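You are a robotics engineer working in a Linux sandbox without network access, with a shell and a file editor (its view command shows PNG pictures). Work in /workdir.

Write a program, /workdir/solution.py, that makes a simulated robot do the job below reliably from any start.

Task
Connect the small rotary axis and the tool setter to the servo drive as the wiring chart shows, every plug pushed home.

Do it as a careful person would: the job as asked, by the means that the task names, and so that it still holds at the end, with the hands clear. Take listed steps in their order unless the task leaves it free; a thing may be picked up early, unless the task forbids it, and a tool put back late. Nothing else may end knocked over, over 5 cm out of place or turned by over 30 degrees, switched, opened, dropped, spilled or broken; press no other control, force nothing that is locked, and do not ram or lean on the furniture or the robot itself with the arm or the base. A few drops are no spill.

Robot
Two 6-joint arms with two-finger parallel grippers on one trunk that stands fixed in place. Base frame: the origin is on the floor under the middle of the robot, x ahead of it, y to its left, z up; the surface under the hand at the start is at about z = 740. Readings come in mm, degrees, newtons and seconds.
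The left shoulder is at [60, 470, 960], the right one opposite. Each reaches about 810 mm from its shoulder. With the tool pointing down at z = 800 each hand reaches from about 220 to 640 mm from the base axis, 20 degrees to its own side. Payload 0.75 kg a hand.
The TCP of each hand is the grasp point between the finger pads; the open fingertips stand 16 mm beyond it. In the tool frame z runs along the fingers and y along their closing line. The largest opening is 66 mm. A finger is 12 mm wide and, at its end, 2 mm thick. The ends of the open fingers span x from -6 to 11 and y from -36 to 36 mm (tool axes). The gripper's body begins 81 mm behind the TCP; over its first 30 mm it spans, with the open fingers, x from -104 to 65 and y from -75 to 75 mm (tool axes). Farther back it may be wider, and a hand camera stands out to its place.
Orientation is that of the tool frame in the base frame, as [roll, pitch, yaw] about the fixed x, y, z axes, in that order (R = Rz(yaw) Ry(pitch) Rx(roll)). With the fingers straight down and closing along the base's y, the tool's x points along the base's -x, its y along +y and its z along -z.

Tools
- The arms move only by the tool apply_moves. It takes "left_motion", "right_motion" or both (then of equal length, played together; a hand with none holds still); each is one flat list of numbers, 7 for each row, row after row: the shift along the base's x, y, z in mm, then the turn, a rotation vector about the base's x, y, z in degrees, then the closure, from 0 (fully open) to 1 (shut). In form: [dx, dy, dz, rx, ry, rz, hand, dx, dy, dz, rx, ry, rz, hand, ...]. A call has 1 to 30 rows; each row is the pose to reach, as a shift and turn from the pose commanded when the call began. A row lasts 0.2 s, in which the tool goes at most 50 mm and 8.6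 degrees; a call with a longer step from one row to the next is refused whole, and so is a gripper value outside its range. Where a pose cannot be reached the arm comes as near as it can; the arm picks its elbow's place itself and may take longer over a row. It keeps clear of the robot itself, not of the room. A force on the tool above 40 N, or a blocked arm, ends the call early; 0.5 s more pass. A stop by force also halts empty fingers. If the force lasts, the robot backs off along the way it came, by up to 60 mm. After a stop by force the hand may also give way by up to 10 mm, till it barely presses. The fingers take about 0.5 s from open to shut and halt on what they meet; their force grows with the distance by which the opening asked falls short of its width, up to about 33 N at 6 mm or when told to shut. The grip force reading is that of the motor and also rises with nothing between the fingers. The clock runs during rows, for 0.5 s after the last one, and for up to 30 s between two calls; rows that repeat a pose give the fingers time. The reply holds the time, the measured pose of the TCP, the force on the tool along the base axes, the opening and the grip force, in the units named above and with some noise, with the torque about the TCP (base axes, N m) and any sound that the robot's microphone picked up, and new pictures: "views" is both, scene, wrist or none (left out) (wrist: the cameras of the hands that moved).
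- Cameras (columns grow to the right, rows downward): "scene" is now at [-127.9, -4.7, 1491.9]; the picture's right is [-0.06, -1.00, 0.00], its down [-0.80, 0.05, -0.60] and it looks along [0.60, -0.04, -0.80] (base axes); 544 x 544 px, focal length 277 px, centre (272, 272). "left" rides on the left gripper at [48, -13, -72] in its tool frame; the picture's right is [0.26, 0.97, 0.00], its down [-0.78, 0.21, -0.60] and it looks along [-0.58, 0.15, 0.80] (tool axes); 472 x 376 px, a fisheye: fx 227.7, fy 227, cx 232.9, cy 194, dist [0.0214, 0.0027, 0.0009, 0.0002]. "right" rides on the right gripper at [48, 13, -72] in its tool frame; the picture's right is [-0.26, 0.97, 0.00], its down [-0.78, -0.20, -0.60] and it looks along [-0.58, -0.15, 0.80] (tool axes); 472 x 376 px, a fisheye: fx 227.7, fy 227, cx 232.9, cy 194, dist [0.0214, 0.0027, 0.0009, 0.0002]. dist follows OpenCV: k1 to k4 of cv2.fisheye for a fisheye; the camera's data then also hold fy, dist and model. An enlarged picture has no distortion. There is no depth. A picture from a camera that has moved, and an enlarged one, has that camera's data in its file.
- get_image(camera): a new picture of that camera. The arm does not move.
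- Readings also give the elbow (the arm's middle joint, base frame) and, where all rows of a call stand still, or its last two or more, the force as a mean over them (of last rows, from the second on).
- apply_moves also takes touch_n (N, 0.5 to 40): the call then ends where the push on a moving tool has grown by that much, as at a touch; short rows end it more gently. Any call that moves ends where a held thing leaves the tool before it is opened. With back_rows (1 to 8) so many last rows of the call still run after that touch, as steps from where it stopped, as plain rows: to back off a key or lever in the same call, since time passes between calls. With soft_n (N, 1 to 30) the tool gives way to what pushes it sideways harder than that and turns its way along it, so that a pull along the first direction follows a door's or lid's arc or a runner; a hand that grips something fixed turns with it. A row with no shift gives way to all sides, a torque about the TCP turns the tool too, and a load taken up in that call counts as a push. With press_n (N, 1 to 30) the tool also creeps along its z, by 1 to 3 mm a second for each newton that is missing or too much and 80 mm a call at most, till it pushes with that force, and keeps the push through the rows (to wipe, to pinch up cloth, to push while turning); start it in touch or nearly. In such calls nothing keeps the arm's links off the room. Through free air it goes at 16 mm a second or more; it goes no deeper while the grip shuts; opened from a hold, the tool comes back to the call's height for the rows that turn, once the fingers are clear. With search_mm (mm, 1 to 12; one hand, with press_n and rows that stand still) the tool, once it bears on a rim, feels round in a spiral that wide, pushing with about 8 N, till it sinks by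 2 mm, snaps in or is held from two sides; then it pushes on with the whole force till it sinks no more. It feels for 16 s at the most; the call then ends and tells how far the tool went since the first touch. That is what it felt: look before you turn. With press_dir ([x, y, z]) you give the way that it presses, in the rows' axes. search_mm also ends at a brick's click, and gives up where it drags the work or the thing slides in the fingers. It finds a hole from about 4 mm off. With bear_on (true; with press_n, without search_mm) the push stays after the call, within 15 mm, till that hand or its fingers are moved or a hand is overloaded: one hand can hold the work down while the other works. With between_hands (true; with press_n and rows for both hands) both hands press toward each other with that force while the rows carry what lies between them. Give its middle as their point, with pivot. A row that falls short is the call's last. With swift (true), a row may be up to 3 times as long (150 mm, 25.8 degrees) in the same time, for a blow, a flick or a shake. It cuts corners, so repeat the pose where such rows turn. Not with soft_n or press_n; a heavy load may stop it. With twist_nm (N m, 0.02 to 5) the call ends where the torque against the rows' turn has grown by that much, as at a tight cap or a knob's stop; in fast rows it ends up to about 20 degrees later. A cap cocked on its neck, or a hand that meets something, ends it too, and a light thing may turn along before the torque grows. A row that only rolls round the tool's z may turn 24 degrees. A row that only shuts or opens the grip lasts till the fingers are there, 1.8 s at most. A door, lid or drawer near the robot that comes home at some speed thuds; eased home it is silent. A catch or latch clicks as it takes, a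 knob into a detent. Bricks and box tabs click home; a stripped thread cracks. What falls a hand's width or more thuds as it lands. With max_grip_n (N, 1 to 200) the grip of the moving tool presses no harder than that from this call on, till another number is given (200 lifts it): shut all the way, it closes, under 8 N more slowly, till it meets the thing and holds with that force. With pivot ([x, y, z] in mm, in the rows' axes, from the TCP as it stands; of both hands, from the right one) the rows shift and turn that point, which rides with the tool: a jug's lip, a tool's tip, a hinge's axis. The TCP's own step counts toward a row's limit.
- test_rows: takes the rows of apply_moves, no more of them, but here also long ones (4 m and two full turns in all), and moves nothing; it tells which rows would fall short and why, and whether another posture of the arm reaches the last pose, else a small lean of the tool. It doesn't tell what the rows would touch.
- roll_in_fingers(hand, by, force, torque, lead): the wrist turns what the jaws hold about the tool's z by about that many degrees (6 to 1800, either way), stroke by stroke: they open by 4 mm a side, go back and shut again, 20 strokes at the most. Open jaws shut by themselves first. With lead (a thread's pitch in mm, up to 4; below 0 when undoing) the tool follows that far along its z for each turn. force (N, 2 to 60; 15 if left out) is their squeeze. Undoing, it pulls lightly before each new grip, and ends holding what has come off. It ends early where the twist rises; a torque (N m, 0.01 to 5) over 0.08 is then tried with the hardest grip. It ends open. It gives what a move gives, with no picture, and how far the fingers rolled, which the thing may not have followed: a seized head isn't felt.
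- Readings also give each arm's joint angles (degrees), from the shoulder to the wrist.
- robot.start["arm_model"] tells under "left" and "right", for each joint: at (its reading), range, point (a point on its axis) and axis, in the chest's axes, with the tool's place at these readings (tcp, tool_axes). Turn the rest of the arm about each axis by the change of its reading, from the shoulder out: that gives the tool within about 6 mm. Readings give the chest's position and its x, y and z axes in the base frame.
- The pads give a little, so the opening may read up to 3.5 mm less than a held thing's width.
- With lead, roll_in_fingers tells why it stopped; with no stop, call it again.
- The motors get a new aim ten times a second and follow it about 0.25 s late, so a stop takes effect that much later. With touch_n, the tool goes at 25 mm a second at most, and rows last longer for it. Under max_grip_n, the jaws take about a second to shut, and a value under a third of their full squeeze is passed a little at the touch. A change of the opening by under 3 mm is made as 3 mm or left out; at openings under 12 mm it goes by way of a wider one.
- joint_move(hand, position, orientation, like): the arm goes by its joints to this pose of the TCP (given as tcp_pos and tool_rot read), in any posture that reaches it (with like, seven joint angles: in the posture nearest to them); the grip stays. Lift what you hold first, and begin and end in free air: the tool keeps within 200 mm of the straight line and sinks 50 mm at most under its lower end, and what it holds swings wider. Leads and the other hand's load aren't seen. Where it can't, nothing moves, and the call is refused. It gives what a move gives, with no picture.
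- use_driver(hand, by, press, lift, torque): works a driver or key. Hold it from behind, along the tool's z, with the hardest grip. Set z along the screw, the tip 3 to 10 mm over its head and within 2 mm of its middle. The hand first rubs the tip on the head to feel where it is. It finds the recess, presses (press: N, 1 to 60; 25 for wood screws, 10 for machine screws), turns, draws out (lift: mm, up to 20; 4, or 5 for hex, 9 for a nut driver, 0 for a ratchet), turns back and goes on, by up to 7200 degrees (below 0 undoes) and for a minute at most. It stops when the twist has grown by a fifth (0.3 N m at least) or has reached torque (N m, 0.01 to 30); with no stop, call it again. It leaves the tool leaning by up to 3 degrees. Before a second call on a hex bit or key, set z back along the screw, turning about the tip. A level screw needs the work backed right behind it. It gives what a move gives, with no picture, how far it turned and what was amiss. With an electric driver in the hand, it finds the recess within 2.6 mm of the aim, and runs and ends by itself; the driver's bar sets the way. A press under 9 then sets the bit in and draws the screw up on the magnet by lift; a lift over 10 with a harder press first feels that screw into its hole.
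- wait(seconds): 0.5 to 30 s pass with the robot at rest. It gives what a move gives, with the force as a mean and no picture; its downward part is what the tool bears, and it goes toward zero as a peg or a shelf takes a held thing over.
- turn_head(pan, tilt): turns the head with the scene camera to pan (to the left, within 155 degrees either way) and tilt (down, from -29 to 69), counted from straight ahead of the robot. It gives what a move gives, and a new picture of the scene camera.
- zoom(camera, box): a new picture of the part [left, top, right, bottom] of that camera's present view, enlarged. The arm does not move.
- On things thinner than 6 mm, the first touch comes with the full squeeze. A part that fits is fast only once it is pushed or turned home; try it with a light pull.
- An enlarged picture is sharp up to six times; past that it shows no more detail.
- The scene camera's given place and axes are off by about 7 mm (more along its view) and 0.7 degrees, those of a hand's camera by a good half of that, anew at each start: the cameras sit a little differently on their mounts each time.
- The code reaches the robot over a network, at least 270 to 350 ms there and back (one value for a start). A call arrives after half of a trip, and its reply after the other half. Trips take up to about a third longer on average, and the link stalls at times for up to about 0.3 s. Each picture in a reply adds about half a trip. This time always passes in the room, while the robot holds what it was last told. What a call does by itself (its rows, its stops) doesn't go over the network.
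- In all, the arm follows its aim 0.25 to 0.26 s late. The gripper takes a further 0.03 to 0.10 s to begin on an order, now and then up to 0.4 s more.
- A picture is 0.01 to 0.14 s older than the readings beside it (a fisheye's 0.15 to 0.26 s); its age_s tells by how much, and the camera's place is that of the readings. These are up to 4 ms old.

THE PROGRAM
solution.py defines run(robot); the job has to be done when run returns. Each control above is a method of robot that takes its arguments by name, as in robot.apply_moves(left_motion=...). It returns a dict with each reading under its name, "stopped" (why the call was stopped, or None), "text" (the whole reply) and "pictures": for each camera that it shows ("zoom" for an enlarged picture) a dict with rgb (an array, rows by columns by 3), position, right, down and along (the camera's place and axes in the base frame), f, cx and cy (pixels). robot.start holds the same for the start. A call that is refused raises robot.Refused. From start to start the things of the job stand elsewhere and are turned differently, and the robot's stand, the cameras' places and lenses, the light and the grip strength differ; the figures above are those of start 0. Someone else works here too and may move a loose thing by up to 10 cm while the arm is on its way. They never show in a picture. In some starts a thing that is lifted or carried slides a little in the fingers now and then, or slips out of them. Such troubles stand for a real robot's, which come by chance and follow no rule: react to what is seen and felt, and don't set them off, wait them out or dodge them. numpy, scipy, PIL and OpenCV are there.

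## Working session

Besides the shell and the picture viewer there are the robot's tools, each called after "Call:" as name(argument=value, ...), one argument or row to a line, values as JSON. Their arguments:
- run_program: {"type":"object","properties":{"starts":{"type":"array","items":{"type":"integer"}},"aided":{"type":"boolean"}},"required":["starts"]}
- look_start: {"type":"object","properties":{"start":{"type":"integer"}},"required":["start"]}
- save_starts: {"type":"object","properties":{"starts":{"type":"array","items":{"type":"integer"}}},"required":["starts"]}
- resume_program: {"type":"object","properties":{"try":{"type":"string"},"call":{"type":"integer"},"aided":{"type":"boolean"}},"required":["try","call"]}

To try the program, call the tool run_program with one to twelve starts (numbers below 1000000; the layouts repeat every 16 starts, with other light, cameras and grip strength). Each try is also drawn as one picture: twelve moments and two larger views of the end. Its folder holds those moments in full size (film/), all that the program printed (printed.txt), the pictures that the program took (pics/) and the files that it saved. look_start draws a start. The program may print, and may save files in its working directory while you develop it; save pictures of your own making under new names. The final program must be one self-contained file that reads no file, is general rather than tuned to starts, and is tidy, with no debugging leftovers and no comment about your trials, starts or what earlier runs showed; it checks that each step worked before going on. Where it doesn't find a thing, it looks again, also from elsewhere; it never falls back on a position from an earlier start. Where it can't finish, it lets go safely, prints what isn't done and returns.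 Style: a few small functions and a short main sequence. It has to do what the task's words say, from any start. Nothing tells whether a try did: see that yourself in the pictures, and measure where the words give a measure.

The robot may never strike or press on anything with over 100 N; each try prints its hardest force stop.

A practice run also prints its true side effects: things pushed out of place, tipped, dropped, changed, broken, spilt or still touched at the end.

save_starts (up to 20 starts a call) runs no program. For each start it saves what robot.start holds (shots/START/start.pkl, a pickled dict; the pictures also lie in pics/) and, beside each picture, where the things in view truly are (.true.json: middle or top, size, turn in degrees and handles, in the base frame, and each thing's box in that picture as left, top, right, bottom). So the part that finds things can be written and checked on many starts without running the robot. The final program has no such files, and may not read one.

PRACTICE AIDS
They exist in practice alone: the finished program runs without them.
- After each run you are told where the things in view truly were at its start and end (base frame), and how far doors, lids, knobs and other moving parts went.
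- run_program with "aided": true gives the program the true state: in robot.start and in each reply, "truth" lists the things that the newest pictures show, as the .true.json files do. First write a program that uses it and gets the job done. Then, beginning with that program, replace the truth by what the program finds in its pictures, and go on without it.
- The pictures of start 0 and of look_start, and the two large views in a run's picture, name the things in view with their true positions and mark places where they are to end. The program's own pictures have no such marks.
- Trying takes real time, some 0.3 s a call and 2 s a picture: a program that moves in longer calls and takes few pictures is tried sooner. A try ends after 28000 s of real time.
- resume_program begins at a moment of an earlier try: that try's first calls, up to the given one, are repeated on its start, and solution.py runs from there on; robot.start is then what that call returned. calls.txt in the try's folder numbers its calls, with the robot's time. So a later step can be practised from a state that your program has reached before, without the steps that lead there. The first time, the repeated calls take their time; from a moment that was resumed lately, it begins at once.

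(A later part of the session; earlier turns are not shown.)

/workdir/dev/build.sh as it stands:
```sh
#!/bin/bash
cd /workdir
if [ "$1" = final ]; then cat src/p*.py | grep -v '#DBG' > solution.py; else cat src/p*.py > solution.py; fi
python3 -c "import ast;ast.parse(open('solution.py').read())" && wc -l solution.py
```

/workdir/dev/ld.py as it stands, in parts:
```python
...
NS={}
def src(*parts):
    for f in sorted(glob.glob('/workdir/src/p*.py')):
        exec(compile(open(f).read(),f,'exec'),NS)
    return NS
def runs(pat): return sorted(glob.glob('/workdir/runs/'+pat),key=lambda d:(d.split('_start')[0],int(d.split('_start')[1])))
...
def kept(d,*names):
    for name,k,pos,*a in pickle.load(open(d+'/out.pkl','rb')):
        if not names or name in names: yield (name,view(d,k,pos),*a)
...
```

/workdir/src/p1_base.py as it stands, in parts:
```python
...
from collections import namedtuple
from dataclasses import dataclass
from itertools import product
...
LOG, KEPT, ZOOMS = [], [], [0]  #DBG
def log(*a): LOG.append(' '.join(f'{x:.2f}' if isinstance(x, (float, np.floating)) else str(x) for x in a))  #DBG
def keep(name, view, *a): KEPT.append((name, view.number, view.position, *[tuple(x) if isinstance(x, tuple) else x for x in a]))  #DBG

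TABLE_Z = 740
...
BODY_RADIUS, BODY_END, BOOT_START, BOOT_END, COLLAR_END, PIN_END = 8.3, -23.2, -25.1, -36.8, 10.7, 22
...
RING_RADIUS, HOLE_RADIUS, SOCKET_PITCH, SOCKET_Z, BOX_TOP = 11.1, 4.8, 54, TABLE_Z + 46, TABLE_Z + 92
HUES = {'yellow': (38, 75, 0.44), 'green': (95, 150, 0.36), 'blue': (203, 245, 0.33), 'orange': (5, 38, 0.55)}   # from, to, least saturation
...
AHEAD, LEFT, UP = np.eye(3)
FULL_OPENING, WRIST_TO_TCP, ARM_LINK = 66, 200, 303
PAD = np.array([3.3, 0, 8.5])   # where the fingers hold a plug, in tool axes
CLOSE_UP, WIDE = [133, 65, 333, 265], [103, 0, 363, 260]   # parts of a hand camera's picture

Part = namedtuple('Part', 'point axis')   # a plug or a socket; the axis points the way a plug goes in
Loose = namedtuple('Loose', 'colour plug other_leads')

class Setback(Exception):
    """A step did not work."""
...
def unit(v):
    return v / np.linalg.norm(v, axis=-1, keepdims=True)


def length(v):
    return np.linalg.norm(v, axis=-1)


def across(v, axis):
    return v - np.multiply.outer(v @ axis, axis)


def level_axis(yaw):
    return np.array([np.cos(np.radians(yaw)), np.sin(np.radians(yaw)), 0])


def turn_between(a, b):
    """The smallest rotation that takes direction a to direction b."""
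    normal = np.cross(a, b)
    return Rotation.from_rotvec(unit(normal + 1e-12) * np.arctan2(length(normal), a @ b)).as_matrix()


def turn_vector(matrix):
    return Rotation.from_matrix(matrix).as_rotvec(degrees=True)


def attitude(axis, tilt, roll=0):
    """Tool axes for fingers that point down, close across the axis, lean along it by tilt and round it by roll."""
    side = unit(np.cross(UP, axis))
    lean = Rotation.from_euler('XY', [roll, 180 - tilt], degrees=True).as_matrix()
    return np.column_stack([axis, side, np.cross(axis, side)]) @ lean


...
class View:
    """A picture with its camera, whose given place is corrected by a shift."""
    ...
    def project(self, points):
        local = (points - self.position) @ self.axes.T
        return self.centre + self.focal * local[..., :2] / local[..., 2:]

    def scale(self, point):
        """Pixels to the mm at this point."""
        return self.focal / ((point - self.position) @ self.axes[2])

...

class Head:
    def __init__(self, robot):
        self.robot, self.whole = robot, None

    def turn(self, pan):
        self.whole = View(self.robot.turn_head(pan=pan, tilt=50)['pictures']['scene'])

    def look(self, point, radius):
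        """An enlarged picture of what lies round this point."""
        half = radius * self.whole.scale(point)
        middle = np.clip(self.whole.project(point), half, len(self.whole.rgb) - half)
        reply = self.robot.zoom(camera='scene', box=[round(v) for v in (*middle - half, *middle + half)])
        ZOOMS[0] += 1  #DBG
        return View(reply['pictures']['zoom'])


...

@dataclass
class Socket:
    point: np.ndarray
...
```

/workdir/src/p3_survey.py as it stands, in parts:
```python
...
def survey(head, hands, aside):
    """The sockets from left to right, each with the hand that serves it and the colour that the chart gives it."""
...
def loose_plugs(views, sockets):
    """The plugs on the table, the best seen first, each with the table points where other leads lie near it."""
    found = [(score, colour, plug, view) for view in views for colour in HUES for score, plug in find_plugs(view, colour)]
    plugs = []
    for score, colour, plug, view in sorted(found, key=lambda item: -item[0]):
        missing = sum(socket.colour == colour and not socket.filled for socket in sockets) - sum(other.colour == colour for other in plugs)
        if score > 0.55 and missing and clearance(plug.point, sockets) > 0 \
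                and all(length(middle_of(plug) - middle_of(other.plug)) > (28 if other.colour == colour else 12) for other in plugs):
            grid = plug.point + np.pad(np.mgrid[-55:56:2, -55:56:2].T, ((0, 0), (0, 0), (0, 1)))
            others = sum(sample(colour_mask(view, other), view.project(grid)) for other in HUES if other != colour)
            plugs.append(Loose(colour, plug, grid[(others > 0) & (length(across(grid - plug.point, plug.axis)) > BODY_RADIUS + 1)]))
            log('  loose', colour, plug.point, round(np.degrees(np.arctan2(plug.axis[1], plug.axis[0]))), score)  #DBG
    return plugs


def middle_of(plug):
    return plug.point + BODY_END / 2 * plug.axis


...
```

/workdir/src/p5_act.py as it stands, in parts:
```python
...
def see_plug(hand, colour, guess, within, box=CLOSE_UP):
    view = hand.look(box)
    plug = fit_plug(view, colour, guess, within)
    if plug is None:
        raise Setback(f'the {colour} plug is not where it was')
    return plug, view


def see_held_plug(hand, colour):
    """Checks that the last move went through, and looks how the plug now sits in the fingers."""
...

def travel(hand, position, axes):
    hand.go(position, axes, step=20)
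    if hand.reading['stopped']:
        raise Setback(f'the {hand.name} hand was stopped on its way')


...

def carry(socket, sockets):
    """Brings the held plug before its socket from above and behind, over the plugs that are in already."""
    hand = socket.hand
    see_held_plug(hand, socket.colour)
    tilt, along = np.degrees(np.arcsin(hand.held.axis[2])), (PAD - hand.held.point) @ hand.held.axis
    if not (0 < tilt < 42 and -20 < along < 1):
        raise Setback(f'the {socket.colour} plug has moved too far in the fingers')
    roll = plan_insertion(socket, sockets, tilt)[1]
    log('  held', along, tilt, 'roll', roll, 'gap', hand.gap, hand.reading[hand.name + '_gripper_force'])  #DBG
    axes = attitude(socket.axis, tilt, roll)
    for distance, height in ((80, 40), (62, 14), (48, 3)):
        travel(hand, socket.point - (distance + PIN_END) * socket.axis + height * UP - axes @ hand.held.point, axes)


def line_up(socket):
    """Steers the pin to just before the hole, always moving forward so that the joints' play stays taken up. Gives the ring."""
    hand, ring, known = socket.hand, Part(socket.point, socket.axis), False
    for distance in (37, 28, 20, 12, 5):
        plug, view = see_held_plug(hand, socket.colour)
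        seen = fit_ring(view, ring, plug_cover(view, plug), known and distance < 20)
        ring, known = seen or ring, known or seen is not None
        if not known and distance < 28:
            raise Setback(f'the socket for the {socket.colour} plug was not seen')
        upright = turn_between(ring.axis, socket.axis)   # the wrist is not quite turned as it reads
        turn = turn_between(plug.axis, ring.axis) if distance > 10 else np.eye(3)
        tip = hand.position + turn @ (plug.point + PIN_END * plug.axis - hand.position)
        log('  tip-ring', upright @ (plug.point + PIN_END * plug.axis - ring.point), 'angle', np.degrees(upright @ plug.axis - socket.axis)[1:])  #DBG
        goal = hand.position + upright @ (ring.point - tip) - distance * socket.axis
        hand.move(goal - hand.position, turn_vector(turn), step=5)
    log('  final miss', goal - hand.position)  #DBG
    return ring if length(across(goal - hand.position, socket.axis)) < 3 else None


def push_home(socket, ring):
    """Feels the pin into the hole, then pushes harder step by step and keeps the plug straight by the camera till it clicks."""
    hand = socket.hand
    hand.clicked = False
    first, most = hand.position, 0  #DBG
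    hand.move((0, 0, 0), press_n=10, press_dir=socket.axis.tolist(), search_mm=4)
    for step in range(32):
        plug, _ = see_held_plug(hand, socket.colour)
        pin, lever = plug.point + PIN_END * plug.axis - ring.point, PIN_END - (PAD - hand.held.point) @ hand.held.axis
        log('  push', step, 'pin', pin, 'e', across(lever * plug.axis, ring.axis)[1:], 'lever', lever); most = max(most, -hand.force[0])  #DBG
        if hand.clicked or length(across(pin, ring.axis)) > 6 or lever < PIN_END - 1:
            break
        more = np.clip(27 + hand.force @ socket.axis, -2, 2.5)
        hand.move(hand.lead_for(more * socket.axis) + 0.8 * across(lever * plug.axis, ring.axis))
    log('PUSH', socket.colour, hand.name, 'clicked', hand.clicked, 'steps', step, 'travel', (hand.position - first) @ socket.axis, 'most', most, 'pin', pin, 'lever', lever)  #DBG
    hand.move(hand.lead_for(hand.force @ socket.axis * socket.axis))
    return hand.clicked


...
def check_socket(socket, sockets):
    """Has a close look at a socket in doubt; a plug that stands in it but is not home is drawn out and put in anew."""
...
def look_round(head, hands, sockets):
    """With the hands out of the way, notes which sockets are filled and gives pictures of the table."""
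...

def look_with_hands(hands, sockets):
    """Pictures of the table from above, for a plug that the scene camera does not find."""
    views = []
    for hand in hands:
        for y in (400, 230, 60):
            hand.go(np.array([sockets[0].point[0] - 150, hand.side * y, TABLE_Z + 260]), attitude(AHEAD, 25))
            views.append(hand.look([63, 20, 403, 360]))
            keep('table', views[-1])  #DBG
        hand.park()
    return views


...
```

```bash
cd /workdir; cp -r src dev/src_022; python3 - <<'E'
import re
p=open('src/p1_base.py').read()
a=p.index('class Head:'); b=p.index('@dataclass\nclass Socket')
new='''class Link:
    """Talks to the robot and keeps its newest readings."""

    def __init__(self, robot):
        self.robot, self.reading, self.clicked = robot, robot.start, False

    def listen(self, reply):
        self.clicked |= any(sound in reply['text'] for sound in ('snap', 'click'))
        return reply

    def zoom(self, camera, box, shift=0):
        ZOOMS[0] += 1  #DBG
        return View(self.listen(self.robot.zoom(camera=camera, box=box))['pictures']['zoom'], shift)

    def move(self, moves, step=30, **options):
        """Shifts the commanded pose of each hand along a line and turns it by a rotation vector."""
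        count = max(max(length(shift) / step, length(turn) / 7) for shift, turn in moves.values())
        for hand, (shift, turn) in moves.items():
            rows = np.linspace(0, [*shift, *turn, 0], int(min(count, 29)) + 2)[1:]
            rows[:, 6] = 1 - hand.opening / FULL_OPENING
            options[hand.name + '_motion'] = rows.ravel().tolist()
        self.reading = self.listen(self.robot.apply_moves(**options))
        text = self.reading['text'].split('\\n')  #DBG
        for hand, (shift, turn) in moves.items(): log('   ', hand.name[0], text[0], 'by', np.array(shift, float), np.array(turn, float), 'p', hand.position, 'F', hand.force, 'gap', hand.gap, hand.read('gripper_force'), *[l[:90] for l in text if not l.startswith(('t:', 'left', 'right', 'chest', 'head', 'stops so'))])  #DBG


class Head:
    def __init__(self, link):
        self.link, self.whole = link, None

    def turn(self, pan):
        self.whole = View(self.link.robot.turn_head(pan=pan, tilt=50)['pictures']['scene'])

    def look(self, point, radius):
        """An enlarged picture of what lies round this point."""
        half = radius * self.whole.scale(point)
        middle = np.clip(self.whole.project(point), half, len(self.whole.rgb) - half)
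        return self.link.zoom('scene', [round(v) for v in (*middle - half, *middle + half)])


class Hand:
    """An arm with its gripper and camera. Its offset brings its readings into line with the scene camera."""

    def __init__(self, link, name):
        self.link, self.name, self.side = link, name, 1 if name == 'left' else -1
        self.shoulder = np.add(link.robot.start['chest position'], link.robot.start['arm_model'][name]['point'][1])
        self.opening, self.offset, self.camera_shift = FULL_OPENING, np.zeros(3), np.zeros(3)
        self.held = None   # the plug between the fingers, in tool axes
        self.failed = []   # the poses of grasps that did not work

    position = property(lambda self: self.read('tcp_pos') + self.offset)
    axes = property(lambda self: Rotation.from_euler('xyz', self.read('tool_rot'), degrees=True).as_matrix())
    force = property(lambda self: np.array(self.read('ft_force')))
    gap = property(lambda self: self.read('finger_gap'))

    def read(self, name):
        return self.link.reading[f'{self.name}_{name}']

    def move(self, shift, turn=(0, 0, 0), **options):
        self.link.move({self: (shift, turn)}, **options)

    def way_to(self, position, axes):
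        return position - self.position, turn_vector(axes @ self.axes.T)

    def go(self, position, axes, **options):
        """Moves by as much as the measured pose is off this one."""
        self.move(*self.way_to(position, axes), **options)

    def open_to(self, opening):
        self.opening = opening
        self.move((0, 0, 0))

    def lead_for(self, force):
        """How far the command must lie beyond a level push: the arm gives far more round its first joint than along itself."""
        arm = across(self.position - self.shoulder, UP)
        outward = force @ unit(arm)
        return outward * (0.4 * unit(arm) + 0.3 * UP) + 2 * (length(arm) / 650) ** 2 * (force - outward * unit(arm))

    def park(self):
        """Goes up and aside, out of the scene camera's way."""
        place = self.shoulder + [220, 0, 100]
        if length(place - self.position) > 60:
            self.go(place, attitude(AHEAD, 0), step=40)

    def look(self, box):
        return self.link.zoom(self.name, box, self.offset + self.axes @ self.camera_shift)

    def relative(self, part):
        return Part((part.point - self.position) @ self.axes, part.axis @ self.axes)

    def absolute(self, part):
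        return Part(self.position + self.axes @ part.point, self.axes @ part.axis)


'''
p=p[:a]+new+p[b:]
p=p.replace("FULL_OPENING, WRIST_TO_TCP, ARM_LINK = 66, 200, 303\n","FULL_OPENING, WRIST_TO_TCP, ARM_LINK = 66, 200, 303\nBEAM_FRONT, BEAM_TOP = 183, 842   # the robot's own beam, with the room that the arms leave round it\nMOST_TRIES = 9\n")
p=p.replace('''def turn_between(''','''def yaw_of(axis):
    return np.degrees(np.arctan2(axis[1], axis[0]))


def turn_between(''')
p=p.replace("Loose = namedtuple('Loose', 'colour plug other_leads')","Loose = namedtuple('Loose', 'colour plug score other_leads')")
open('src/p1_base.py','w').write(p)

p=open('src/p3_survey.py').read()
p=p.replace("plugs.append(Loose(colour, plug, grid[","plugs.append(Loose(colour, plug, score, grid[")
p=p.replace("if score > 0.55 and missing and clearance(plug.point, sockets) > 0 \\","if score > 0.55 and missing and clearance(plug.point, sockets) > 0 and plug.point[0] > BEAM_FRONT and abs(plug.point[1]) < 700 \\")
open('src/p3_survey.py','w').write(p)
E
cat > src/p4_plan.py <<'E'
# ---------------------------------------------------------------- choosing grasps

@dataclass
class Grasp:
    hand: Hand
    along: float
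    tilt: float
    roll: float
    facing: int = 1   # -1: with the hand's camera on the side of the plug's pin

    @property
    def opening(self):
        return 29 if self.along > BODY_END else 21

    def pose(self, plug):
        """Where the open hand takes the plug; on the table the lower finger of a rolled hand stops it short."""
        axes = attitude(self.facing * plug.axis, self.tilt, self.roll)
        short = (self.opening / 2 + 2) * np.tan(np.radians(abs(self.roll))) * (plug.point[2] < TABLE_Z + 25)
        return plug.point + self.along * plug.axis - axes @ (PAD + [0, 0, short]), axes


def gripper_points(opening):
    """Points on the outside of the fingers, their rail and the two camera housings, in tool axes."""
    points = [(x, side * (opening / 2 + np.interp(z, (-30, 16), (21, 2))), z) for z in np.linspace(-55, 16, 9)
              for x in np.linspace(np.interp(z, (-55, 16), (-28, -2)), np.interp(z, (-55, 16), (28, 8)), 3) for side in (-1, 1)]
    points += product((-35, -10, 15), np.linspace(-75, 75, 11), (-72, -95))
    points += product((35, 50, 65), (-33, 0, 33), (-60, -95))
    points += product((-108, -60), (-21, 21), (-100, -140))
    return np.array(points)


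def clearance(points, sockets, own=None):
    """How far points are from the row of devices and from the plugs that stand in them, but for that of one socket."""
    last = sockets[-1]
    depth = (points - last.point) @ unit(np.cross(sockets[0].point - last.point, UP))
    distances = [-depth, points[..., 2] - BOX_TOP - np.clip(depth, 0, 30), last.point[1] - 45 - points[..., 1]]
    nearest = np.max(distances, axis=0)
    for socket in sockets:
        if socket.filled and socket is not own:
            along = np.clip((points - socket.point) @ socket.axis, -50, 0)
            nearest = np.minimum(nearest, length(points - socket.point - np.multiply.outer(along, socket.axis)) - BODY_RADIUS)
    return nearest


def arm_strain(hand, position, axes):
    """How near a pose takes the arm to the end of its reach, or its last joint to the end of its range."""
    arm = position - hand.offset - WRIST_TO_TCP * axes[:, 2] - hand.shoulder
    forearm = arm / 2 - unit(across(UP, unit(arm))) * np.sqrt(max(ARM_LINK ** 2 - arm @ arm / 4, 0))
    bend = np.cross(forearm, axes[:, 2]) @ axes
    roughly = yaw_of(-axes[:, 0]) - yaw_of(arm)
    last_joint = roughly + (180 - np.degrees(np.arctan2(bend[0], bend[1])) - roughly) % 360 - 180
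    return np.interp(length(arm), (500, 560, 580, 900), (0, 1, 5, 200)) + max(abs(last_joint) - 160, 0)


def strain(grasp, plug, sockets, own=None):
    """How awkward a grasp is: for the arm, by lack of room for the gripper, and by being like one that failed."""
    hand, (position, axes), outline = grasp.hand, grasp.pose(plug), gripper_points(grasp.opening)
    points = position + outline @ axes.T
    crowding = 1 + 0.08 * length(outline - PAD) - clearance(points, sockets, own)
    in_beam = ([BEAM_FRONT, BEAM_TOP] - (points - hand.offset)[:, ::2]).min(1)
    failures = sum(length(position - there) < 20 and abs(axes - turned).max() < 0.15 for there, turned in hand.failed)
    return arm_strain(hand, position, axes) + max(crowding.max(), in_beam.max(), 0) + 3 * failures


def clutter(grasp, loose):
    """How much of other leads lies where the fingers come down and shut."""
    offsets = loose.other_leads - loose.plug.point - grasp.along * loose.plug.axis
    sideways = abs(offsets @ np.cross(UP, loose.plug.axis))
    caught = (abs(offsets @ loose.plug.axis) < 7) & (sideways > grasp.opening / 2 - 5) & (sideways < grasp.opening / 2 + 2)
    return min(0.5 * caught.sum(), 6)


def plan_insertion(socket, sockets, tilt):
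    """The least strain, and the roll for it, of pushing a plug home that is held at this tilt."""
    return min((strain(Grasp(socket.hand, -9, tilt, roll), socket.seat, sockets, socket) + 0.03 * abs(roll), roll) for roll in range(-50, 51, 5))


def plan_grasp(loose, socket, sockets):
    """The cheapest grasp that serves both to pick the plug up and to push it home, and its cost."""
    options = []
    for tilt in (20, 13, 28):
        insertion, _ = plan_insertion(socket, sockets, tilt)
        for along, roll in product((-9, -13, -5), (0, -6, 6, -12, 12, -18, 18)):
            grasp = Grasp(socket.hand, along, tilt, roll)
            cost = strain(grasp, loose.plug, sockets) + clutter(grasp, loose) + 0.08 * abs(roll) + 0.1 * abs(along + 9)
            options.append((cost + insertion / 2 + 0.04 * abs(tilt - 20), grasp))
    return min(options, key=lambda option: option[0])


def better_place(plug, hand, sockets, plugs):
    """A place close by where this hand can easily take the plug, clear of the sockets, the table's edge and other plugs."""
    options = []
    for ahead, left, turn in product(range(-100, 101, 25), range(-120, 121, 40), (0, -30, 30, -60, 60)):
        way = np.array([ahead, left, 0])
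        place = Part(plug.point + way, level_axis(yaw_of(plug.axis) + turn))
        cost = abs(length(way) - 50) / 50 + abs(turn) / 40 + max(way @ plug.axis + 20, 0) / 40
        cost += np.interp(sockets[0].point[0] - place.point[0], (0, 110, 210, 310), (25, 0, 0, 10))
        cost += sum(max(55 - length(middle_of(place) - middle_of(other.plug)), 0) / 8 for other in plugs if other.plug is not plug)
        options.append((cost + strain(Grasp(hand, -9, 20, 0), place, sockets), place))
    return min(options, key=lambda option: option[0])[1]


def plan_shift(loose, place, sockets, hands):
    """The cheapest grasp, by either hand and by the plug's body or its boot, to lay the plug at this place."""
    def cost(grasp):
        plainness = 0.1 * abs(grasp.roll) + 0.02 * abs(grasp.tilt - 5) + (grasp.along < BODY_END) + (grasp.facing < 0) / 2
        return strain(grasp, loose.plug, sockets) + strain(grasp, place, sockets) / 2 + clutter(grasp, loose) + plainness
    choices = product(hands, (-11, -33), (15, 0, 30, -15), (0, -12, 12, -18, 18, -24, 24, -30, 30), (1, -1))
    log('  shift cost', min(cost(Grasp(*c)) for c in product(hands, (-11, -33), (15, 0, 30, -15), (0, -12, 12, -18, 18, -24, 24, -30, 30), (1, -1))))  #DBG
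    return min((Grasp(*choice) for choice in choices), key=cost)


E
python3 - <<'E'
p=open('/workdir/src/p5_act.py').read()
a=p.index('def travel('); b=p.index('def line_up(')
p=p[:a]+'''def travel(ways):
    """Carries held plugs: each hand goes its way, given as a shift and a turn."""
    link = next(iter(ways)).link
    link.move(ways, step=20)
    if link.reading['stopped']:
        raise Setback('a plug was not carried all the way: ' + link.reading['stopped'])


def descend(hand, position, axes):
    """Comes down between whatever lies beside the fingers, till they bear lightly on the table."""
    down = unit(across(axes[:, 2], np.cross(UP, axes[:, 1]) / length(axes[:2, 1])))
    for height in (20, 12):
        hand.go(position - height * down, axes)
    hand.go(position - 5 * UP, axes, step=4, touch_n=18)


def pick(grasp, colour, plug):
    """Steers the fingers round the plug by the hand's camera and shuts them."""
    hand = grasp.hand
    hand.opening = grasp.opening
    position, axes = grasp.pose(plug)
    hand.failed.append((position, axes))
    hand.go(position + [-40, 0, 110], axes)
    hand.go(position + [-22, 0, 50], axes)
    plug, _ = see_plug(hand, colour, plug, 35, WIDE)
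    for slack in (1, 1, 1.3):
        position, axes = grasp.pose(plug)
        hand.go(position + [-12, 0, 30], axes)
        plug, _ = see_plug(hand, colour, plug, 10, WIDE)
        descend(hand, grasp.pose(plug)[0], axes)
        plug, _ = see_plug(hand, colour, plug, 10)
        miss = (grasp.pose(plug)[0] - hand.position) @ hand.axes
        log('  miss', miss)  #DBG
        if (abs(miss) < np.array([4, 5, 3.5]) * slack).all():
            return grip(hand, colour, plug)
        hand.move([-10, 0, 75])
    raise Setback(f'the fingers did not get round the {colour} plug')


def grip(hand, colour, plug):
    """Shuts in two stages, which gives a rolled hand the time to sink as its lower finger comes in."""
    for opening in (hand.opening - 9, 0):
        hand.open_to(opening)
    point, axis = hand.relative(plug)
    hand.held = Part(point * [1, 0, 1], axis)
    see_held_plug(hand, colour)
    log('  gripped', hand.held.point + (PAD - hand.held.point) @ hand.held.axis * hand.held.axis, hand.held.axis * 100, hand.gap)  #DBG
    hand.failed.pop()


def let_go(hand, way):
    hand.held = None
    hand.open_to(29)
    hand.move(way)


def lay_down(hand, point, axes):
    """Lowers the held plug onto the table at this point, lets go and rises."""
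    position = np.append(point[:2], TABLE_Z + BODY_RADIUS) - axes @ hand.held.point
    hand.go(position + 42 * UP, axes, step=20)
    descend(hand, position, axes)
    let_go(hand, 100 * UP)


def shift_plug(loose, hand, sockets, plugs, hands):
    """Lays a plug where this hand can take it better."""
    place = better_place(loose.plug, hand, sockets, plugs)
    grasp = plan_shift(loose, place, sockets, hands)
    log('SHIFT', loose.colour, loose.plug.point, grasp.hand.name, grasp.along, grasp.tilt, grasp.roll, grasp.facing, 'to', place.point, yaw_of(place.axis))  #DBG
    pick(grasp, loose.colour, loose.plug)
    travel({grasp.hand: (60 * UP + 0.3 * (place.point - loose.plug.point), np.zeros(3))})
    lay_down(grasp.hand, place.point, grasp.pose(place)[1])


def aim(socket, sockets):
    """Checks how the plug sits in the fingers, and gives the hand's pose for it just before its socket."""
    hand = socket.hand
    see_held_plug(hand, socket.colour)
    tilt, along = np.degrees(np.arcsin(hand.held.axis[2])), (PAD - hand.held.point) @ hand.held.axis
    if not (0 < tilt < 42 and -20 < along < 1):
        raise Setback(f'the {socket.colour} plug has moved too far in the fingers')
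    axes = attitude(socket.axis, tilt, plan_insertion(socket, sockets, tilt)[1])
    log('  held', along, tilt, 'depth', (hand.held.point + along * hand.held.axis)[2], 'roll', plan_insertion(socket, sockets, tilt)[1], 'gap', hand.gap, hand.read('gripper_force'))  #DBG
    return socket.point - PIN_END * socket.axis - axes @ hand.held.point, axes


def lift_lead(lead, sockets):
    """Brings the ends of a lead before their sockets together, so that none swings free; the second one waits aside."""
    rises = {socket.hand: np.interp(socket.point[0] - socket.hand.position[0], (60, 160), (-35, 10)) * AHEAD + 95 * UP for socket in lead}
    travel({hand: (rise, np.zeros(3)) for hand, rise in rises.items()})
    ways = {}
    for socket, aside in zip(lead, (0, 290)):
        position, axes = aim(socket, sockets)
        position += (lead[0].point - socket.point) * LEFT + [-95, aside, 40]
        ways[socket.hand] = socket.hand.way_to(position, axes)
    travel(ways)


def approach(socket, sockets):
    """Brings the held plug before its socket from above and behind, over the plugs that are in already."""
    position, axes = aim(socket, sockets)
    for distance, height in ((80, 40), (62, 14), (48, 3)):
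        travel({socket.hand: socket.hand.way_to(position - distance * socket.axis + height * UP, axes)})


'''+p[b:]
p=p.replace("hand.clicked","hand.link.clicked").replace("        carry(socket, sockets)\n","        approach(socket, sockets)\n")
a=p.index('def look_with_hands(')
p=p[:a]+'''def look_with_hands(hands):
    """Pictures of the table from above, for a plug that the scene camera does not show well."""
    views = []
    for hand in hands:
        for y in (400, 230, 60):
            hand.go(np.array([330, hand.side * y, TABLE_Z + 190]), attitude(AHEAD, -10))
            views.append(hand.look(WIDE))
            keep('table', views[-1])  #DBG
        hand.park()
    return views


def ends_of(lead, plugs):
    """The loose plugs of a lead, from right to left like its sockets."""
    return sorted((loose for loose in plugs if loose.colour == lead[0].colour), key=lambda loose: loose.plug.point[1])


def well_seen(lead, plugs):
    return sum(loose.score > 0.7 for loose in ends_of(lead, plugs)) == len(lead)


def hindrance(lead, plugs):
    """How much the lead, once it is in, would lie in the way of the other loose plugs."""
    points = [loose.plug.point for loose in plugs if loose.colour != lead[0].colour]
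    return sum(max(1 - (lead[0].point[0] - x) / 250, 0) * max(1 - max(lead[0].point[1] - y, y - lead[-1].point[1], 0) / 80, 0) for x, y, _ in points)


def work_on(lead, sockets, plugs, hands):
    """One step: lays a plug that is in the way or awkward to take somewhere better, or else plugs the lead in."""
    ends, tries = ends_of(lead, plugs), lead[0].tries
    if len(ends) != len(lead):
        raise Setback(f'an end of the {lead[0].colour} lead was not found')
    for socket, loose in product(lead, plugs):
        if tries < 4 and loose.colour != socket.colour and (abs(loose.plug.point - socket.point)[:2] < [85, 45]).all():
            waiting = min((other for other in sockets if other.colour == loose.colour and not other.filled), key=lambda other: length(other.point - socket.point))
            return shift_plug(loose, waiting.hand, sockets, plugs, hands)
    plans = [plan_grasp(loose, socket, sockets) for socket, loose in zip(lead, ends)]
    log('  cost', [round(float(cost), 1) for cost, _ in plans])  #DBG
    for socket, loose, (cost, _) in zip(lead, ends, plans):
        if cost > 3.5 + 1.5 * tries:
            return shift_plug(loose, socket.hand, sockets, plugs, hands)
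    for loose, (_, grasp) in zip(ends, plans):
        log('PLUG', loose.colour, loose.plug.point, grasp.hand.name, 'along', grasp.along, 'tilt', grasp.tilt, 'roll', grasp.roll)  #DBG
        pick(grasp, loose.colour, loose.plug)
    lift_lead(lead, sockets)
    for socket in lead:
        plug_in(socket, sockets)
        socket.hand.park()


def take_step(leads, sockets, views, hands):
    """Settles a socket that is in doubt, or else works on the lead that will be least in the way of the others."""
    for socket in sum(leads, []):
        if socket.filled:
            socket.tries += 1
            return check_socket(socket, sockets)
    plugs = loose_plugs(views, sockets)
    log('  hindrance', *[f'{lead[0].colour} {hindrance(lead, plugs):.2f}' for lead in leads])  #DBG
    lead = min(leads, key=lambda lead: (not well_seen(lead, plugs), hindrance(lead, plugs)))
    for socket in lead:
        socket.tries += 1
    if not well_seen(lead, plugs):
        plugs = loose_plugs(views + look_with_hands(hands), sockets)
    work_on(lead, sockets, plugs, hands)


def free_hand(hand, sockets):
    """After a setback: lays down what the hand still holds, well before the sockets, and lifts it clear."""
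    ahead = sockets[0].axis
    if hand.held and hand.gap > 3 and hand.position[2] > TABLE_Z + 32:
        hand.move(-max(130 - (sockets[0].point - hand.position) @ ahead, 0) * ahead, step=10)
        plug = hand.absolute(hand.held)
        lay_down(hand, plug.point, attitude(unit(across(plug.axis, UP)), 0) @ attitude(hand.held.axis, 0).T if False else turn_between(plug.axis, unit(across(plug.axis, UP))) @ hand.axes)
    elif hand.held or hand.position[2] < BOX_TOP + 30:
        let_go(hand, 100 * UP - 20 * ahead)


def open_leads(sockets):
    """The sockets that are still worth a try, lead by lead, each from right to left."""
    leads = [[socket for socket in sockets[::-1] if socket.colour == colour and not socket.home] for colour in HUES]
    return [lead for lead in leads if lead and max(socket.tries for socket in lead) < MOST_TRIES]


def find_sockets(head, hands):
    for aside in (0, 25, -25):
        try:
            return survey(head, hands, aside)
        except Setback as setback:
            print(setback)
            log('SETBACK', setback)  #DBG
    return []


def run(robot):
    link = Link(robot)
    head, hands = Head(link), [Hand(link, 'left'), Hand(link, 'right')]
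    sockets = find_sockets(head, hands)
    while sockets:
        views = look_round(head, hands, sockets)
        leads = open_leads(sockets)
        if not leads:
            break
        try:
            take_step(leads, sockets, views, hands)
        except (Setback, robot.Refused) as setback:
            print(setback)
            log('SETBACK', setback)  #DBG
            for hand in hands:
                free_hand(hand, sockets)
    for hand in hands:
        hand.park()
    left_over = [f'socket {k} from the left ({socket.colour})' for k, socket in enumerate(sockets, 1) if not socket.home]
    print('Not done: ' + (', '.join(left_over) or 'nothing is plugged in') if left_over or not sockets else 'All seven plugs are home.')
_run = run  #DBG
def run(robot):  #DBG
    try: _run(robot)  #DBG
    except Exception: log('CRASH', traceback.format_exc()); print(traceback.format_exc())  #DBG
    finally: open('log.txt', 'w').write('\\n'.join(LOG) + '\\n'); pickle.dump(KEPT, open('out.pkl', 'wb'))  #DBG
'''
p=p.replace("attitude(unit(across(plug.axis, UP)), 0) @ attitude(hand.held.axis, 0).T if False else ","")
open('/workdir/src/p5_act.py','w').write(p)
E
dev/build.sh; cat > dev/t16.py <<'E'
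import sys,time; sys.path.insert(0,'/workdir/dev')
from ld import *; globals().update(src())
from types import SimpleNamespace as SN
start=pickle.load(open('shots/0/start.pkl','rb'))
for d in runs('011*')+runs('012*'):
    link=Link(SN(start=start)); hands=[Hand(link,n) for n in ('left','right')]
    rows=[k[-1] for k in kept(d,'panel')]; cols=iter('yellow green blue orange blue orange green'.split())
    S=[Socket(p,unit(np.cross(row[0]-row[-1],UP)),h,next(cols)) for h,row in zip(hands,rows) for p in row]
    LOG.clear(); t=time.time(); V=[k[1] for k in kept(d,'table')]; pl=loose_plugs(V[:3],S); print(d[-2:],'layout',int(d.split('start')[1])%16,'panel',S[0].point[0].round(),f'{time.time()-t:.1f}s')
    acts=[]
    def shift_plug(loose,hand,sockets,plugs,hands):
        t=time.time(); place=better_place(loose.plug,hand,sockets,plugs); g=plan_shift(loose,place,sockets,hands)
        print(f'    SHIFT {loose.colour} {loose.plug.point[:2].round()} {yaw_of(loose.plug.axis):.0f} by {(place.point-loose.plug.point)[:2]} {yaw_of(place.axis):.0f} {g.hand.name} ({g.along},{g.tilt},{g.roll},{g.facing}) {LOG[-1]} {time.time()-t:.1f}s')
        k=[i for i,o in enumerate(pl) if o is loose][0]; pl[k]=loose._replace(plug=place,other_leads=np.zeros((0,3)))
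    def pick(g,c,p): acts.append(f'{c[0]}({g.along},{g.tilt},{g.roll})'); pl[:]=[o for o in pl if o.plug is not p]
    def plug_in(s,S): s.home=s.filled=True; acts.append(f'r{plan_insertion(s,S,20)[1]}')
    NS.update(shift_plug=shift_plug,pick=pick,plug_in=plug_in,lift_lead=lambda *a:0,loose_plugs=lambda *a:list(pl),look_with_hands=lambda h:print('    HAND LOOK') or []); Hand.park=lambda s:0
    while open_leads(S): take_step(open_leads(S),S,[],hands)
    print('   ',*acts)
E
python3 dev/t16.py
```

```text
1051 solution.py
16 layout 0 panel 496.0 1.4s
    SHIFT orange [ 472. -234.] -78 by [-100.    0.] -78 right (-11,0,-24,-1)   shift cost 3.00 0.6s
    y(-9,20,18) r-5 o(-9,20,0) o(-9,20,0) r0 r-40 b(-9,13,12) b(-9,13,-18) r0 r-35 g(-9,20,0) g(-9,20,0) r0 r-20
17 layout 1 panel 466.0 1.7s
    y(-9,20,18) r0 b(-9,13,12) b(-9,20,-12) r0 r0 g(-9,20,0) g(-9,20,0) r0 r0 o(-9,20,-12) o(-9,20,12) r0 r-15
18 layout 2 panel 458.0 2.1s
    SHIFT yellow [404.  83.] -90 by [-75.  40.] -90 left (-33,0,12,1)   shift cost 5.80 0.6s
    SHIFT blue [ 427. -295.] -90 by [-100.   40.] -90 right (-11,30,0,-1)   shift cost 1.00 0.6s
    o(-9,20,6) o(-9,20,0) r0 r-15 b(-9,20,0) b(-9,13,-18) r0 r0 y(-9,20,0) r0 g(-9,20,-6) g(-9,20,0) r0 r0
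19 layout 3 panel 573.0 3.8s
    y(-9,20,6) r0 b(-9,20,0) b(-9,20,0) r25 r-25 g(-9,20,0) g(-9,20,0) r0 r-15 o(-9,20,0) o(-9,20,0) r10 r-25
20 layout 4 panel 548.0 3.8s
    SHIFT blue [529. 262.] 84 by [-100.  -40.] 84 left (-11,0,24,-1)   shift cost 3.52 0.6s
    SHIFT blue [ 530. -241.] -90 by [-100.   40.] -90 right (-11,15,0,-1)   shift cost 0.82 0.6s
    y(-9,20,18) r0 b(-9,20,0) b(-9,20,0) r30 r-5 g(-9,20,0) g(-9,20,0) r0 r0 o(-9,20,0) o(-5,20,0) r20 r-20
21 layout 5 panel 524.0 1.8s
    SHIFT yellow [450.  15.] -96 by [-50.  40.] -96 left (-11,15,12,1)   shift cost 1.82 0.6s
    SHIFT blue [ 490. -348.] -90 by [-75.  40.] -90 right (-11,15,0,-1)   shift cost 0.70 0.6s
    SHIFT blue [506. 150.] 84 by [-100.    0.] 84 left (-11,0,30,-1)   shift cost 3.60 0.6s
    o(-9,20,0) o(-9,20,0) r0 r-40 b(-9,20,0) b(-9,20,0) r0 r-30 y(-9,20,0) r0 g(-9,13,12) g(-9,20,0) r0 r-15
22 layout 6 panel 494.0 1.8s
    SHIFT yellow [479. 100.] -66 by [-100.    0.] -66 left (-11,30,24,1)   shift cost 3.40 0.6s
    y(-9,20,0) r0 g(-9,20,18) g(-9,20,0) r0 r0 b(-9,20,18) b(-9,20,0) r0 r-5 o(-9,20,-18) o(-9,20,6) r0 r-20
23 layout 7 panel 513.0 1.9s
    y(-9,28,12) r-10 b(-9,20,0) b(-9,20,0) r0 r-35 o(-9,20,0) o(-9,28,12) r0 r-30 g(-9,13,12) g(-9,13,-18) r0 r-25
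19 layout 3 panel 573.0 4.7s
    HAND LOOK
    y(-9,20,6) r0 b(-9,20,0) b(-9,20,0) r25 r-25 g(-9,20,0) g(-9,20,0) r0 r-15 o(-9,20,0) o(-9,20,0) r10 r-25
```

```bash
cd /workdir; cat > dev/t21.py <<'E'
import sys,time; sys.path.insert(0,'/workdir/dev')
from ld import *; globals().update(src())
from types import SimpleNamespace as SN
start=pickle.load(open('shots/0/start.pkl','rb'))
for d in runs('011*'):
    link=Link(SN(start=start)); hands=[Hand(link,n) for n in ('left','right')]
    rows=[k[-1] for k in kept(d,'panel')]; cols=iter('yellow green blue orange blue orange green'.split())
    S=[Socket(p,unit(np.cross(row[0]-row[-1],UP)),h,next(cols)) for h,row in zip(hands,rows) for p in row]
    a=[plan_insertion(s,S,20) for s in S]
    for s in S: s.filled=True
    b=[plan_insertion(s,S,20) for s in S]
    print(d[-2:],S[0].point[:2],*[f'{x[0]:.1f}/{x[1]}>{y[0]:.1f}/{y[1]}' for x,y in zip(a,b)],sep='  ')
E
python3 dev/t21.py
```

```text
16  [495.7  95.3]  0.1/-5>0.1/-5  0.6/-20>0.6/-20  1.2/-35>1.2/-25  1.8/-40>3.7/-30  0.0/0>0.0/0  0.0/0>0.0/0  0.0/0>0.0/0
17  [466.4 188.2]  0.0/0>0.0/0  0.0/0>0.0/0  0.1/0>0.1/0  0.6/-15>0.6/-15  0.0/0>0.0/0  0.0/0>0.0/0  0.0/0>0.0/0
18  [457.7 186.5]  0.0/0>0.0/0  0.0/0>0.0/0  0.0/0>0.0/0  0.5/-15>0.5/-15  0.0/0>0.0/0  0.0/0>0.0/0  0.0/0>0.0/0
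19  [573.3 199.3]  0.1/0>0.1/0  0.5/-15>0.5/-15  1.0/-25>1.0/-25  1.6/-30>1.6/-25  0.9/25>0.9/25  0.4/10>0.4/10  0.0/0>0.0/0
20  [548.  252.2]  0.0/0>0.0/0  0.0/0>0.0/0  0.3/-5>0.3/-5  0.7/-20>0.7/-20  1.1/30>1.1/25  0.6/20>0.6/20  0.1/0>0.1/0
21  [523.5 146.3]  0.0/0>0.0/0  0.4/-15>0.4/-15  0.9/-30>1.0/-25  1.5/-40>1.6/-25  0.0/0>0.0/0  0.0/0>0.0/0  0.0/0>0.0/0
22  [494.2 194.7]  0.0/0>0.0/0  0.0/0>0.0/0  0.2/-5>0.2/-5  0.7/-20>0.7/-20  0.0/0>0.0/0  0.0/0>0.0/0  0.0/0>0.0/0
23  [513.4  95.1]  0.3/-10>0.3/-10  0.8/-25>0.8/-25  1.4/-40>1.5/-25  2.0/-40>5.7/-30  0.0/0>0.0/0  0.0/0>0.0/0  0.0/0>0.0/0
```

```bash
cd /workdir; python3 - <<'E'
p=open('src/p5_act.py').read()
a=p.index('def hindrance('); b=p.index('def work_on(')
p=p[:a]+'''def hindrance(lead, sockets, plugs):
    """How much the lead, once it is in, would lie over the other loose plugs and narrow the room at the other sockets."""
    right, left = lead[0].point, lead[-1].point
    points = [loose.plug.point for loose in plugs if loose.colour != lead[0].colour]
    covering = sum(max(1 - (right[0] - x) / 250, 0) * max(1 - max(right[1] - y, y - left[1], 0) / 80, 0) for x, y, _ in points)
    after = [replace(socket, filled=True) if socket in lead else socket for socket in sockets]
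    return covering + sum(plan_insertion(socket, after, 20)[0] - plan_insertion(socket, sockets, 20)[0] for socket in after if not socket.filled)


'''+p[b:]
p=p.replace("hindrance(lead, plugs)","hindrance(lead, sockets, plugs)")
open('src/p5_act.py','w').write(p)
p=open('src/p1_base.py').read()
p=p.replace("from dataclasses import dataclass","from dataclasses import dataclass, replace").replace("@dataclass\nclass Socket","@dataclass(eq=False)\nclass Socket")
open('src/p1_base.py','w').write(p)
E
dev/build.sh; python3 dev/t16.py | grep -v SHIFT
cat > dev/sum.sh <<'E'
#!/bin/bash
# summary of a run's log
for d in "$@"; do echo "== $d"; grep 'PLUG\|SHIFT\|SETBACK\|CHECK\|CRASH\|PUSH\|INSPECT\|  miss \[\|gripped\|  held' /workdir/runs/$d/log.txt | awk '/^  miss/{printf " m%s", substr($0,8); next} /gripped/{printf " G%s", substr($0,11,16); next} /^  held/{printf " h(%d,%d,%.0f r%d)", $2,$3,$5,$7; next} /^PUSH/{printf "\n   PUSH %s %s %s st%s", $2,$3,$5,$7; next} /^INSPECT/{printf " home=%s %s", $4,$5; next} {printf "\n%s", $0}' | tr -s ' ' | cut -c1-230; echo; done
E
chmod +x dev/sum.sh
```

```text
1054 solution.py
16 layout 0 panel 496.0 1.6s
    y(-9,20,18) r-5 o(-9,20,0) o(-9,20,0) r0 r-40 b(-9,13,12) b(-9,13,-18) r0 r-35 g(-9,20,0) g(-9,20,0) r0 r-20
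17 layout 1 panel 466.0 1.8s
    y(-9,20,18) r0 b(-9,13,12) b(-9,20,-12) r0 r0 g(-9,20,0) g(-9,20,0) r0 r0 o(-9,20,-12) o(-9,20,12) r0 r-15
18 layout 2 panel 458.0 2.3s
    o(-9,20,6) o(-9,20,0) r0 r-15 b(-9,20,0) b(-9,13,-18) r0 r0 y(-9,20,0) r0 g(-9,20,-6) g(-9,20,0) r0 r0
19 layout 3 panel 573.0 4.1s
    y(-9,20,6) r0 b(-9,20,0) b(-9,20,0) r25 r-25 g(-9,20,0) g(-9,20,0) r0 r-15 o(-9,20,0) o(-9,20,0) r10 r-25
20 layout 4 panel 548.0 3.9s
    y(-9,20,18) r0 b(-9,20,0) b(-9,20,0) r30 r-5 g(-9,20,0) g(-9,20,0) r0 r0 o(-9,20,0) o(-5,20,0) r20 r-20
21 layout 5 panel 524.0 1.9s
    o(-9,20,0) o(-9,20,0) r0 r-40 b(-9,20,0) b(-9,20,0) r0 r-30 y(-9,20,0) r0 g(-9,13,12) g(-9,20,0) r0 r-15
22 layout 6 panel 494.0 1.9s
    y(-9,20,0) r0 g(-9,20,18) g(-9,20,0) r0 r0 b(-9,20,18) b(-9,20,0) r0 r-5 o(-9,20,-18) o(-9,20,6) r0 r-20
23 layout 7 panel 513.0 1.9s
    y(-9,28,12) r-10 o(-9,20,0) o(-9,20,12) r0 r-40 b(-9,20,0) b(-9,20,0) r0 r-35 g(-9,13,12) g(-9,13,-18) r0 r-25
19 layout 3 panel 573.0 4.9s
    HAND LOOK
    y(-9,20,6) r0 b(-9,20,0) b(-9,20,0) r25 r-25 g(-9,20,0) g(-9,20,0) r0 r-15 o(-9,20,0) o(-9,20,0) r10 r-25
```

Call:
run_program(
  starts=[17,19,24,26],
  aided=true,
)

```text
start 17: the program ran to its end; ended at 468 s after 299 calls; force stops 0; side effects: none; picture: runs/025_start17/film.png
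truly, at the start (base frame, mm): orange lead middle [235.0, 22.0, 743.0]; orange plug middle [234.0, 265.0, 748.0], turned 0.0 degrees; orange plug middle [237.0, -220.0, 748.0], turned 0.0 degrees; green lead middle [275.0, 109.0, 743.0]; green plug middle [271.0, 351.0, 748.0], turned 1.0 degrees; green plug middle [280.0, -134.0, 748.0], turned 1.0 degrees; blue lead middle [383.0, 130.0, 743.0]; blue plug middle [384.0, 373.0, 748.0], turned 0.0 degrees; blue plug middle [382.0, -112.0, 748.0], turned 0.0 degrees; yellow lead middle [390.0, 243.0, 746.0]; yellow plug middle [389.0, 87.0, 748.0], turned -2.0 degrees; wiring chart middle [675.0, -5.0, 873.0], turned -86.0 degrees; stepped top jaw middle [378.0, 545.0, 760.0], turned -4.0 degrees; stepped top jaw middle [293.0, 545.0, 760.0], turned 3.0 degrees; stepped top jaw middle [463.0, 545.0, 760.0], turned 9.0 degrees
truly, at the end (base frame, mm): orange lead middle [315.0, -78.0, 761.0]; orange plug middle [437.0, 29.0, 789.0], turned -92.0 degrees; orange plug middle [437.0, -160.0, 788.0], turned -96.0 degrees; green lead middle [352.0, -40.0, 766.0]; green plug middle [437.0, 138.0, 787.0], turned -88.0 degrees; green plug middle [437.0, -214.0, 788.0], turned 90.0 degrees; blue lead middle [318.0, -23.0, 756.0]; blue plug middle [437.0, 83.0, 788.0], turned -93.0 degrees; blue plug middle [436.0, -106.0, 788.0], turned 91.0 degrees; yellow lead middle [384.0, 273.0, 755.0]; yellow plug middle [437.0, 191.0, 787.0], turned 95.0 degrees; stepped top jaw middle [293.0, 545.0, 760.0], turned 3.0 degrees; rest pad middle [327.0, -627.0, 761.0], turned -90.0 degrees; stepped top jaw middle [378.0, 545.0, 760.0], turned -4.0 degrees; locating pin middle [373.0, -627.0, 769.0], turned -90.0 degrees; heel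 post middle [327.0, -669.0, 771.0], turned -90.0 degrees
All seven plugs are home.

start 19: the program ran to its end; ended at 457 s after 291 calls; force stops 0; side effects: none; picture: runs/025_start19/film.png
truly, at the start (base frame, mm): orange lead middle [301.0, 37.0, 743.0]; orange plug middle [304.0, 280.0, 748.0], turned -1.0 degrees; orange plug middle [298.0, -205.0, 748.0], turned -1.0 degrees; green lead middle [375.0, 20.0, 743.0]; green plug middle [361.0, 262.0, 748.0], turned 3.0 degrees; green plug middle [388.0, -223.0, 748.0], turned 3.0 degrees; blue lead middle [454.0, 61.0, 743.0]; blue plug middle [452.0, 303.0, 748.0], turned 0.0 degrees; blue plug middle [455.0, -182.0, 748.0], turned 0.0 degrees; yellow lead middle [498.0, 217.0, 744.0]; yellow plug middle [478.0, 50.0, 748.0], turned -3.0 degrees; stepped top jaw middle [393.0, 545.0, 760.0], turned 3.0 degrees; stepped top jaw middle [478.0, 545.0, 760.0], turned -4.0 degrees
truly, at the end (base frame, mm): orange lead middle [416.0, -79.0, 761.0]; orange plug middle [537.0, 30.0, 788.0], turned -92.0 degrees; orange plug middle [537.0, -160.0, 788.0], turned 89.0 degrees; green lead middle [450.0, -43.0, 766.0]; green plug middle [536.0, 137.0, 788.0], turned -88.0 degrees; green plug middle [537.0, -214.0, 789.0], turned 84.0 degrees; blue lead middle [418.0, -27.0, 757.0]; blue plug middle [537.0, 83.0, 788.0], turned -92.0 degrees; blue plug middle [537.0, -106.0, 788.0], turned -87.0 degrees; yellow lead middle [482.0, 264.0, 754.0]; yellow plug middle [537.0, 191.0, 788.0], turned 90.0 degrees; stepped top jaw middle [393.0, 545.0, 760.0], turned 3.0 degrees; rest pad middle [427.0, -627.0, 761.0], turned -90.0 degrees; heel post middle [427.0, -669.0, 771.0], turned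 -90.0 degrees; master jaw middle [385.0, 630.0, 759.0], turned -6.0 degrees; locating pin middle [473.0, -627.0, 769.0], turned -90.0 degrees
All seven plugs are home.

start 24: the program ran to its end; ended at 449 s after 298 calls; force stops 0; side effects: none; picture: runs/025_start24/film.png
truly, at the start (base frame, mm): orange lead middle [277.0, 121.0, 743.0]; orange plug middle [266.0, 363.0, 748.0], turned 3.0 degrees; orange plug middle [287.0, -122.0, 748.0], turned 2.0 degrees; green lead middle [291.0, 12.0, 744.0]; green plug middle [327.0, 250.0, 748.0], turned -9.0 degrees; green plug middle [249.0, -225.0, 748.0], turned -6.0 degrees; blue lead middle [356.0, -28.0, 743.0]; blue plug middle [373.0, 214.0, 748.0], turned -4.0 degrees; blue plug middle [338.0, -270.0, 748.0], turned -4.0 degrees; yellow lead middle [462.0, 220.0, 744.0]; yellow plug middle [464.0, 55.0, 748.0], turned -6.0 degrees; stepped top jaw middle [343.0, 545.0, 760.0], turned 3.0 degrees; stepped top jaw middle [428.0, 545.0, 760.0], turned -4.0 degrees; wiring chart middle [731.0, -3.0, 873.0], turned -91.0 degrees; stepped top jaw middle [513.0, 545.0, 760.0], turned 9.0 degrees
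truly, at the end (base frame, mm): orange lead middle [375.0, -37.0, 759.0]; orange plug middle [487.0, 29.0, 788.0], turned -92.0 degrees; orange plug middle [487.0, -160.0, 788.0], turned 91.0 degrees; green lead middle [401.0, -39.0, 766.0]; green plug middle [487.0, 137.0, 788.0], turned -93.0 degrees; green plug middle [486.0, -214.0, 788.0], turned 93.0 degrees; blue lead middle [380.0, 1.0, 758.0]; blue plug middle [487.0, 83.0, 789.0], turned -94.0 degrees; blue plug middle [487.0, -106.0, 789.0], turned 87.0 degrees; yellow lead middle [434.0, 271.0, 754.0]; yellow plug middle [487.0, 191.0, 788.0], turned 90.0 degrees; rest pad middle [377.0, -627.0, 761.0], turned -90.0 degrees; stepped top jaw middle [343.0, 545.0, 760.0], turned 3.0 degrees; heel post middle [377.0, -669.0, 771.0], turned -90.0 degrees; locating pin middle [423.0, -627.0, 769.0], turned -90.0 degrees; stepped top jaw middle [428.0, 545.0, 760.0], turned -4.0 degrees
All seven plugs are home.

start 26: the program ran to its end; ended at 491 s after 307 calls; force stops 0; side effects: none; picture: runs/025_start26/film.png
truly, at the start (base frame, mm): orange lead middle [322.0, 172.0, 743.0]; orange plug middle [389.0, 405.0, 748.0], turned -16.0 degrees; orange plug middle [257.0, -61.0, 748.0], turned -15.0 degrees; green lead middle [326.0, 77.0, 744.0]; green plug middle [323.0, 318.0, 748.0], turned 8.0 degrees; green plug middle [321.0, -165.0, 748.0], turned 0.0 degrees; blue lead middle [418.0, 35.0, 743.0]; blue plug middle [456.0, 275.0, 748.0], turned -9.0 degrees; blue plug middle [381.0, -204.0, 748.0], turned -9.0 degrees; yellow lead middle [463.0, 261.0, 747.0]; yellow plug middle [480.0, 96.0, 748.0], turned 7.0 degrees; wiring chart middle [719.0, 60.0, 873.0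], turned -91.0 degrees
truly, at the end (base frame, mm): orange lead middle [366.0, -29.0, 758.0]; orange plug middle [487.0, 79.0, 789.0], turned -91.0 degrees; orange plug middle [487.0, -110.0, 787.0], turned 102.0 degrees; green lead middle [406.0, 9.0, 760.0]; green plug middle [487.0, 187.0, 789.0], turned -96.0 degrees; green plug middle [487.0, -164.0, 789.0], turned 84.0 degrees; blue lead middle [423.0, 93.0, 760.0]; blue plug middle [487.0, 133.0, 788.0], turned 86.0 degrees; blue plug middle [487.0, -56.0, 788.0], turned 94.0 degrees; yellow lead middle [446.0, 270.0, 756.0]; yellow plug middle [487.0, 241.0, 788.0], turned 84.0 degrees; rest pad middle [377.0, -577.0, 761.0], turned -90.0 degrees; heel post middle [377.0, -619.0, 771.0], turned -90.0 degrees; locating pin middle [423.0, -577.0, 769.0], turned -90.0 degrees; stepped top jaw middle [343.0, 595.0, 760.0], turned 3.0 degrees; stepped top jaw middle [428.0, 595.0, 760.0], turned -4.0 degrees
All seven plugs are home.
```

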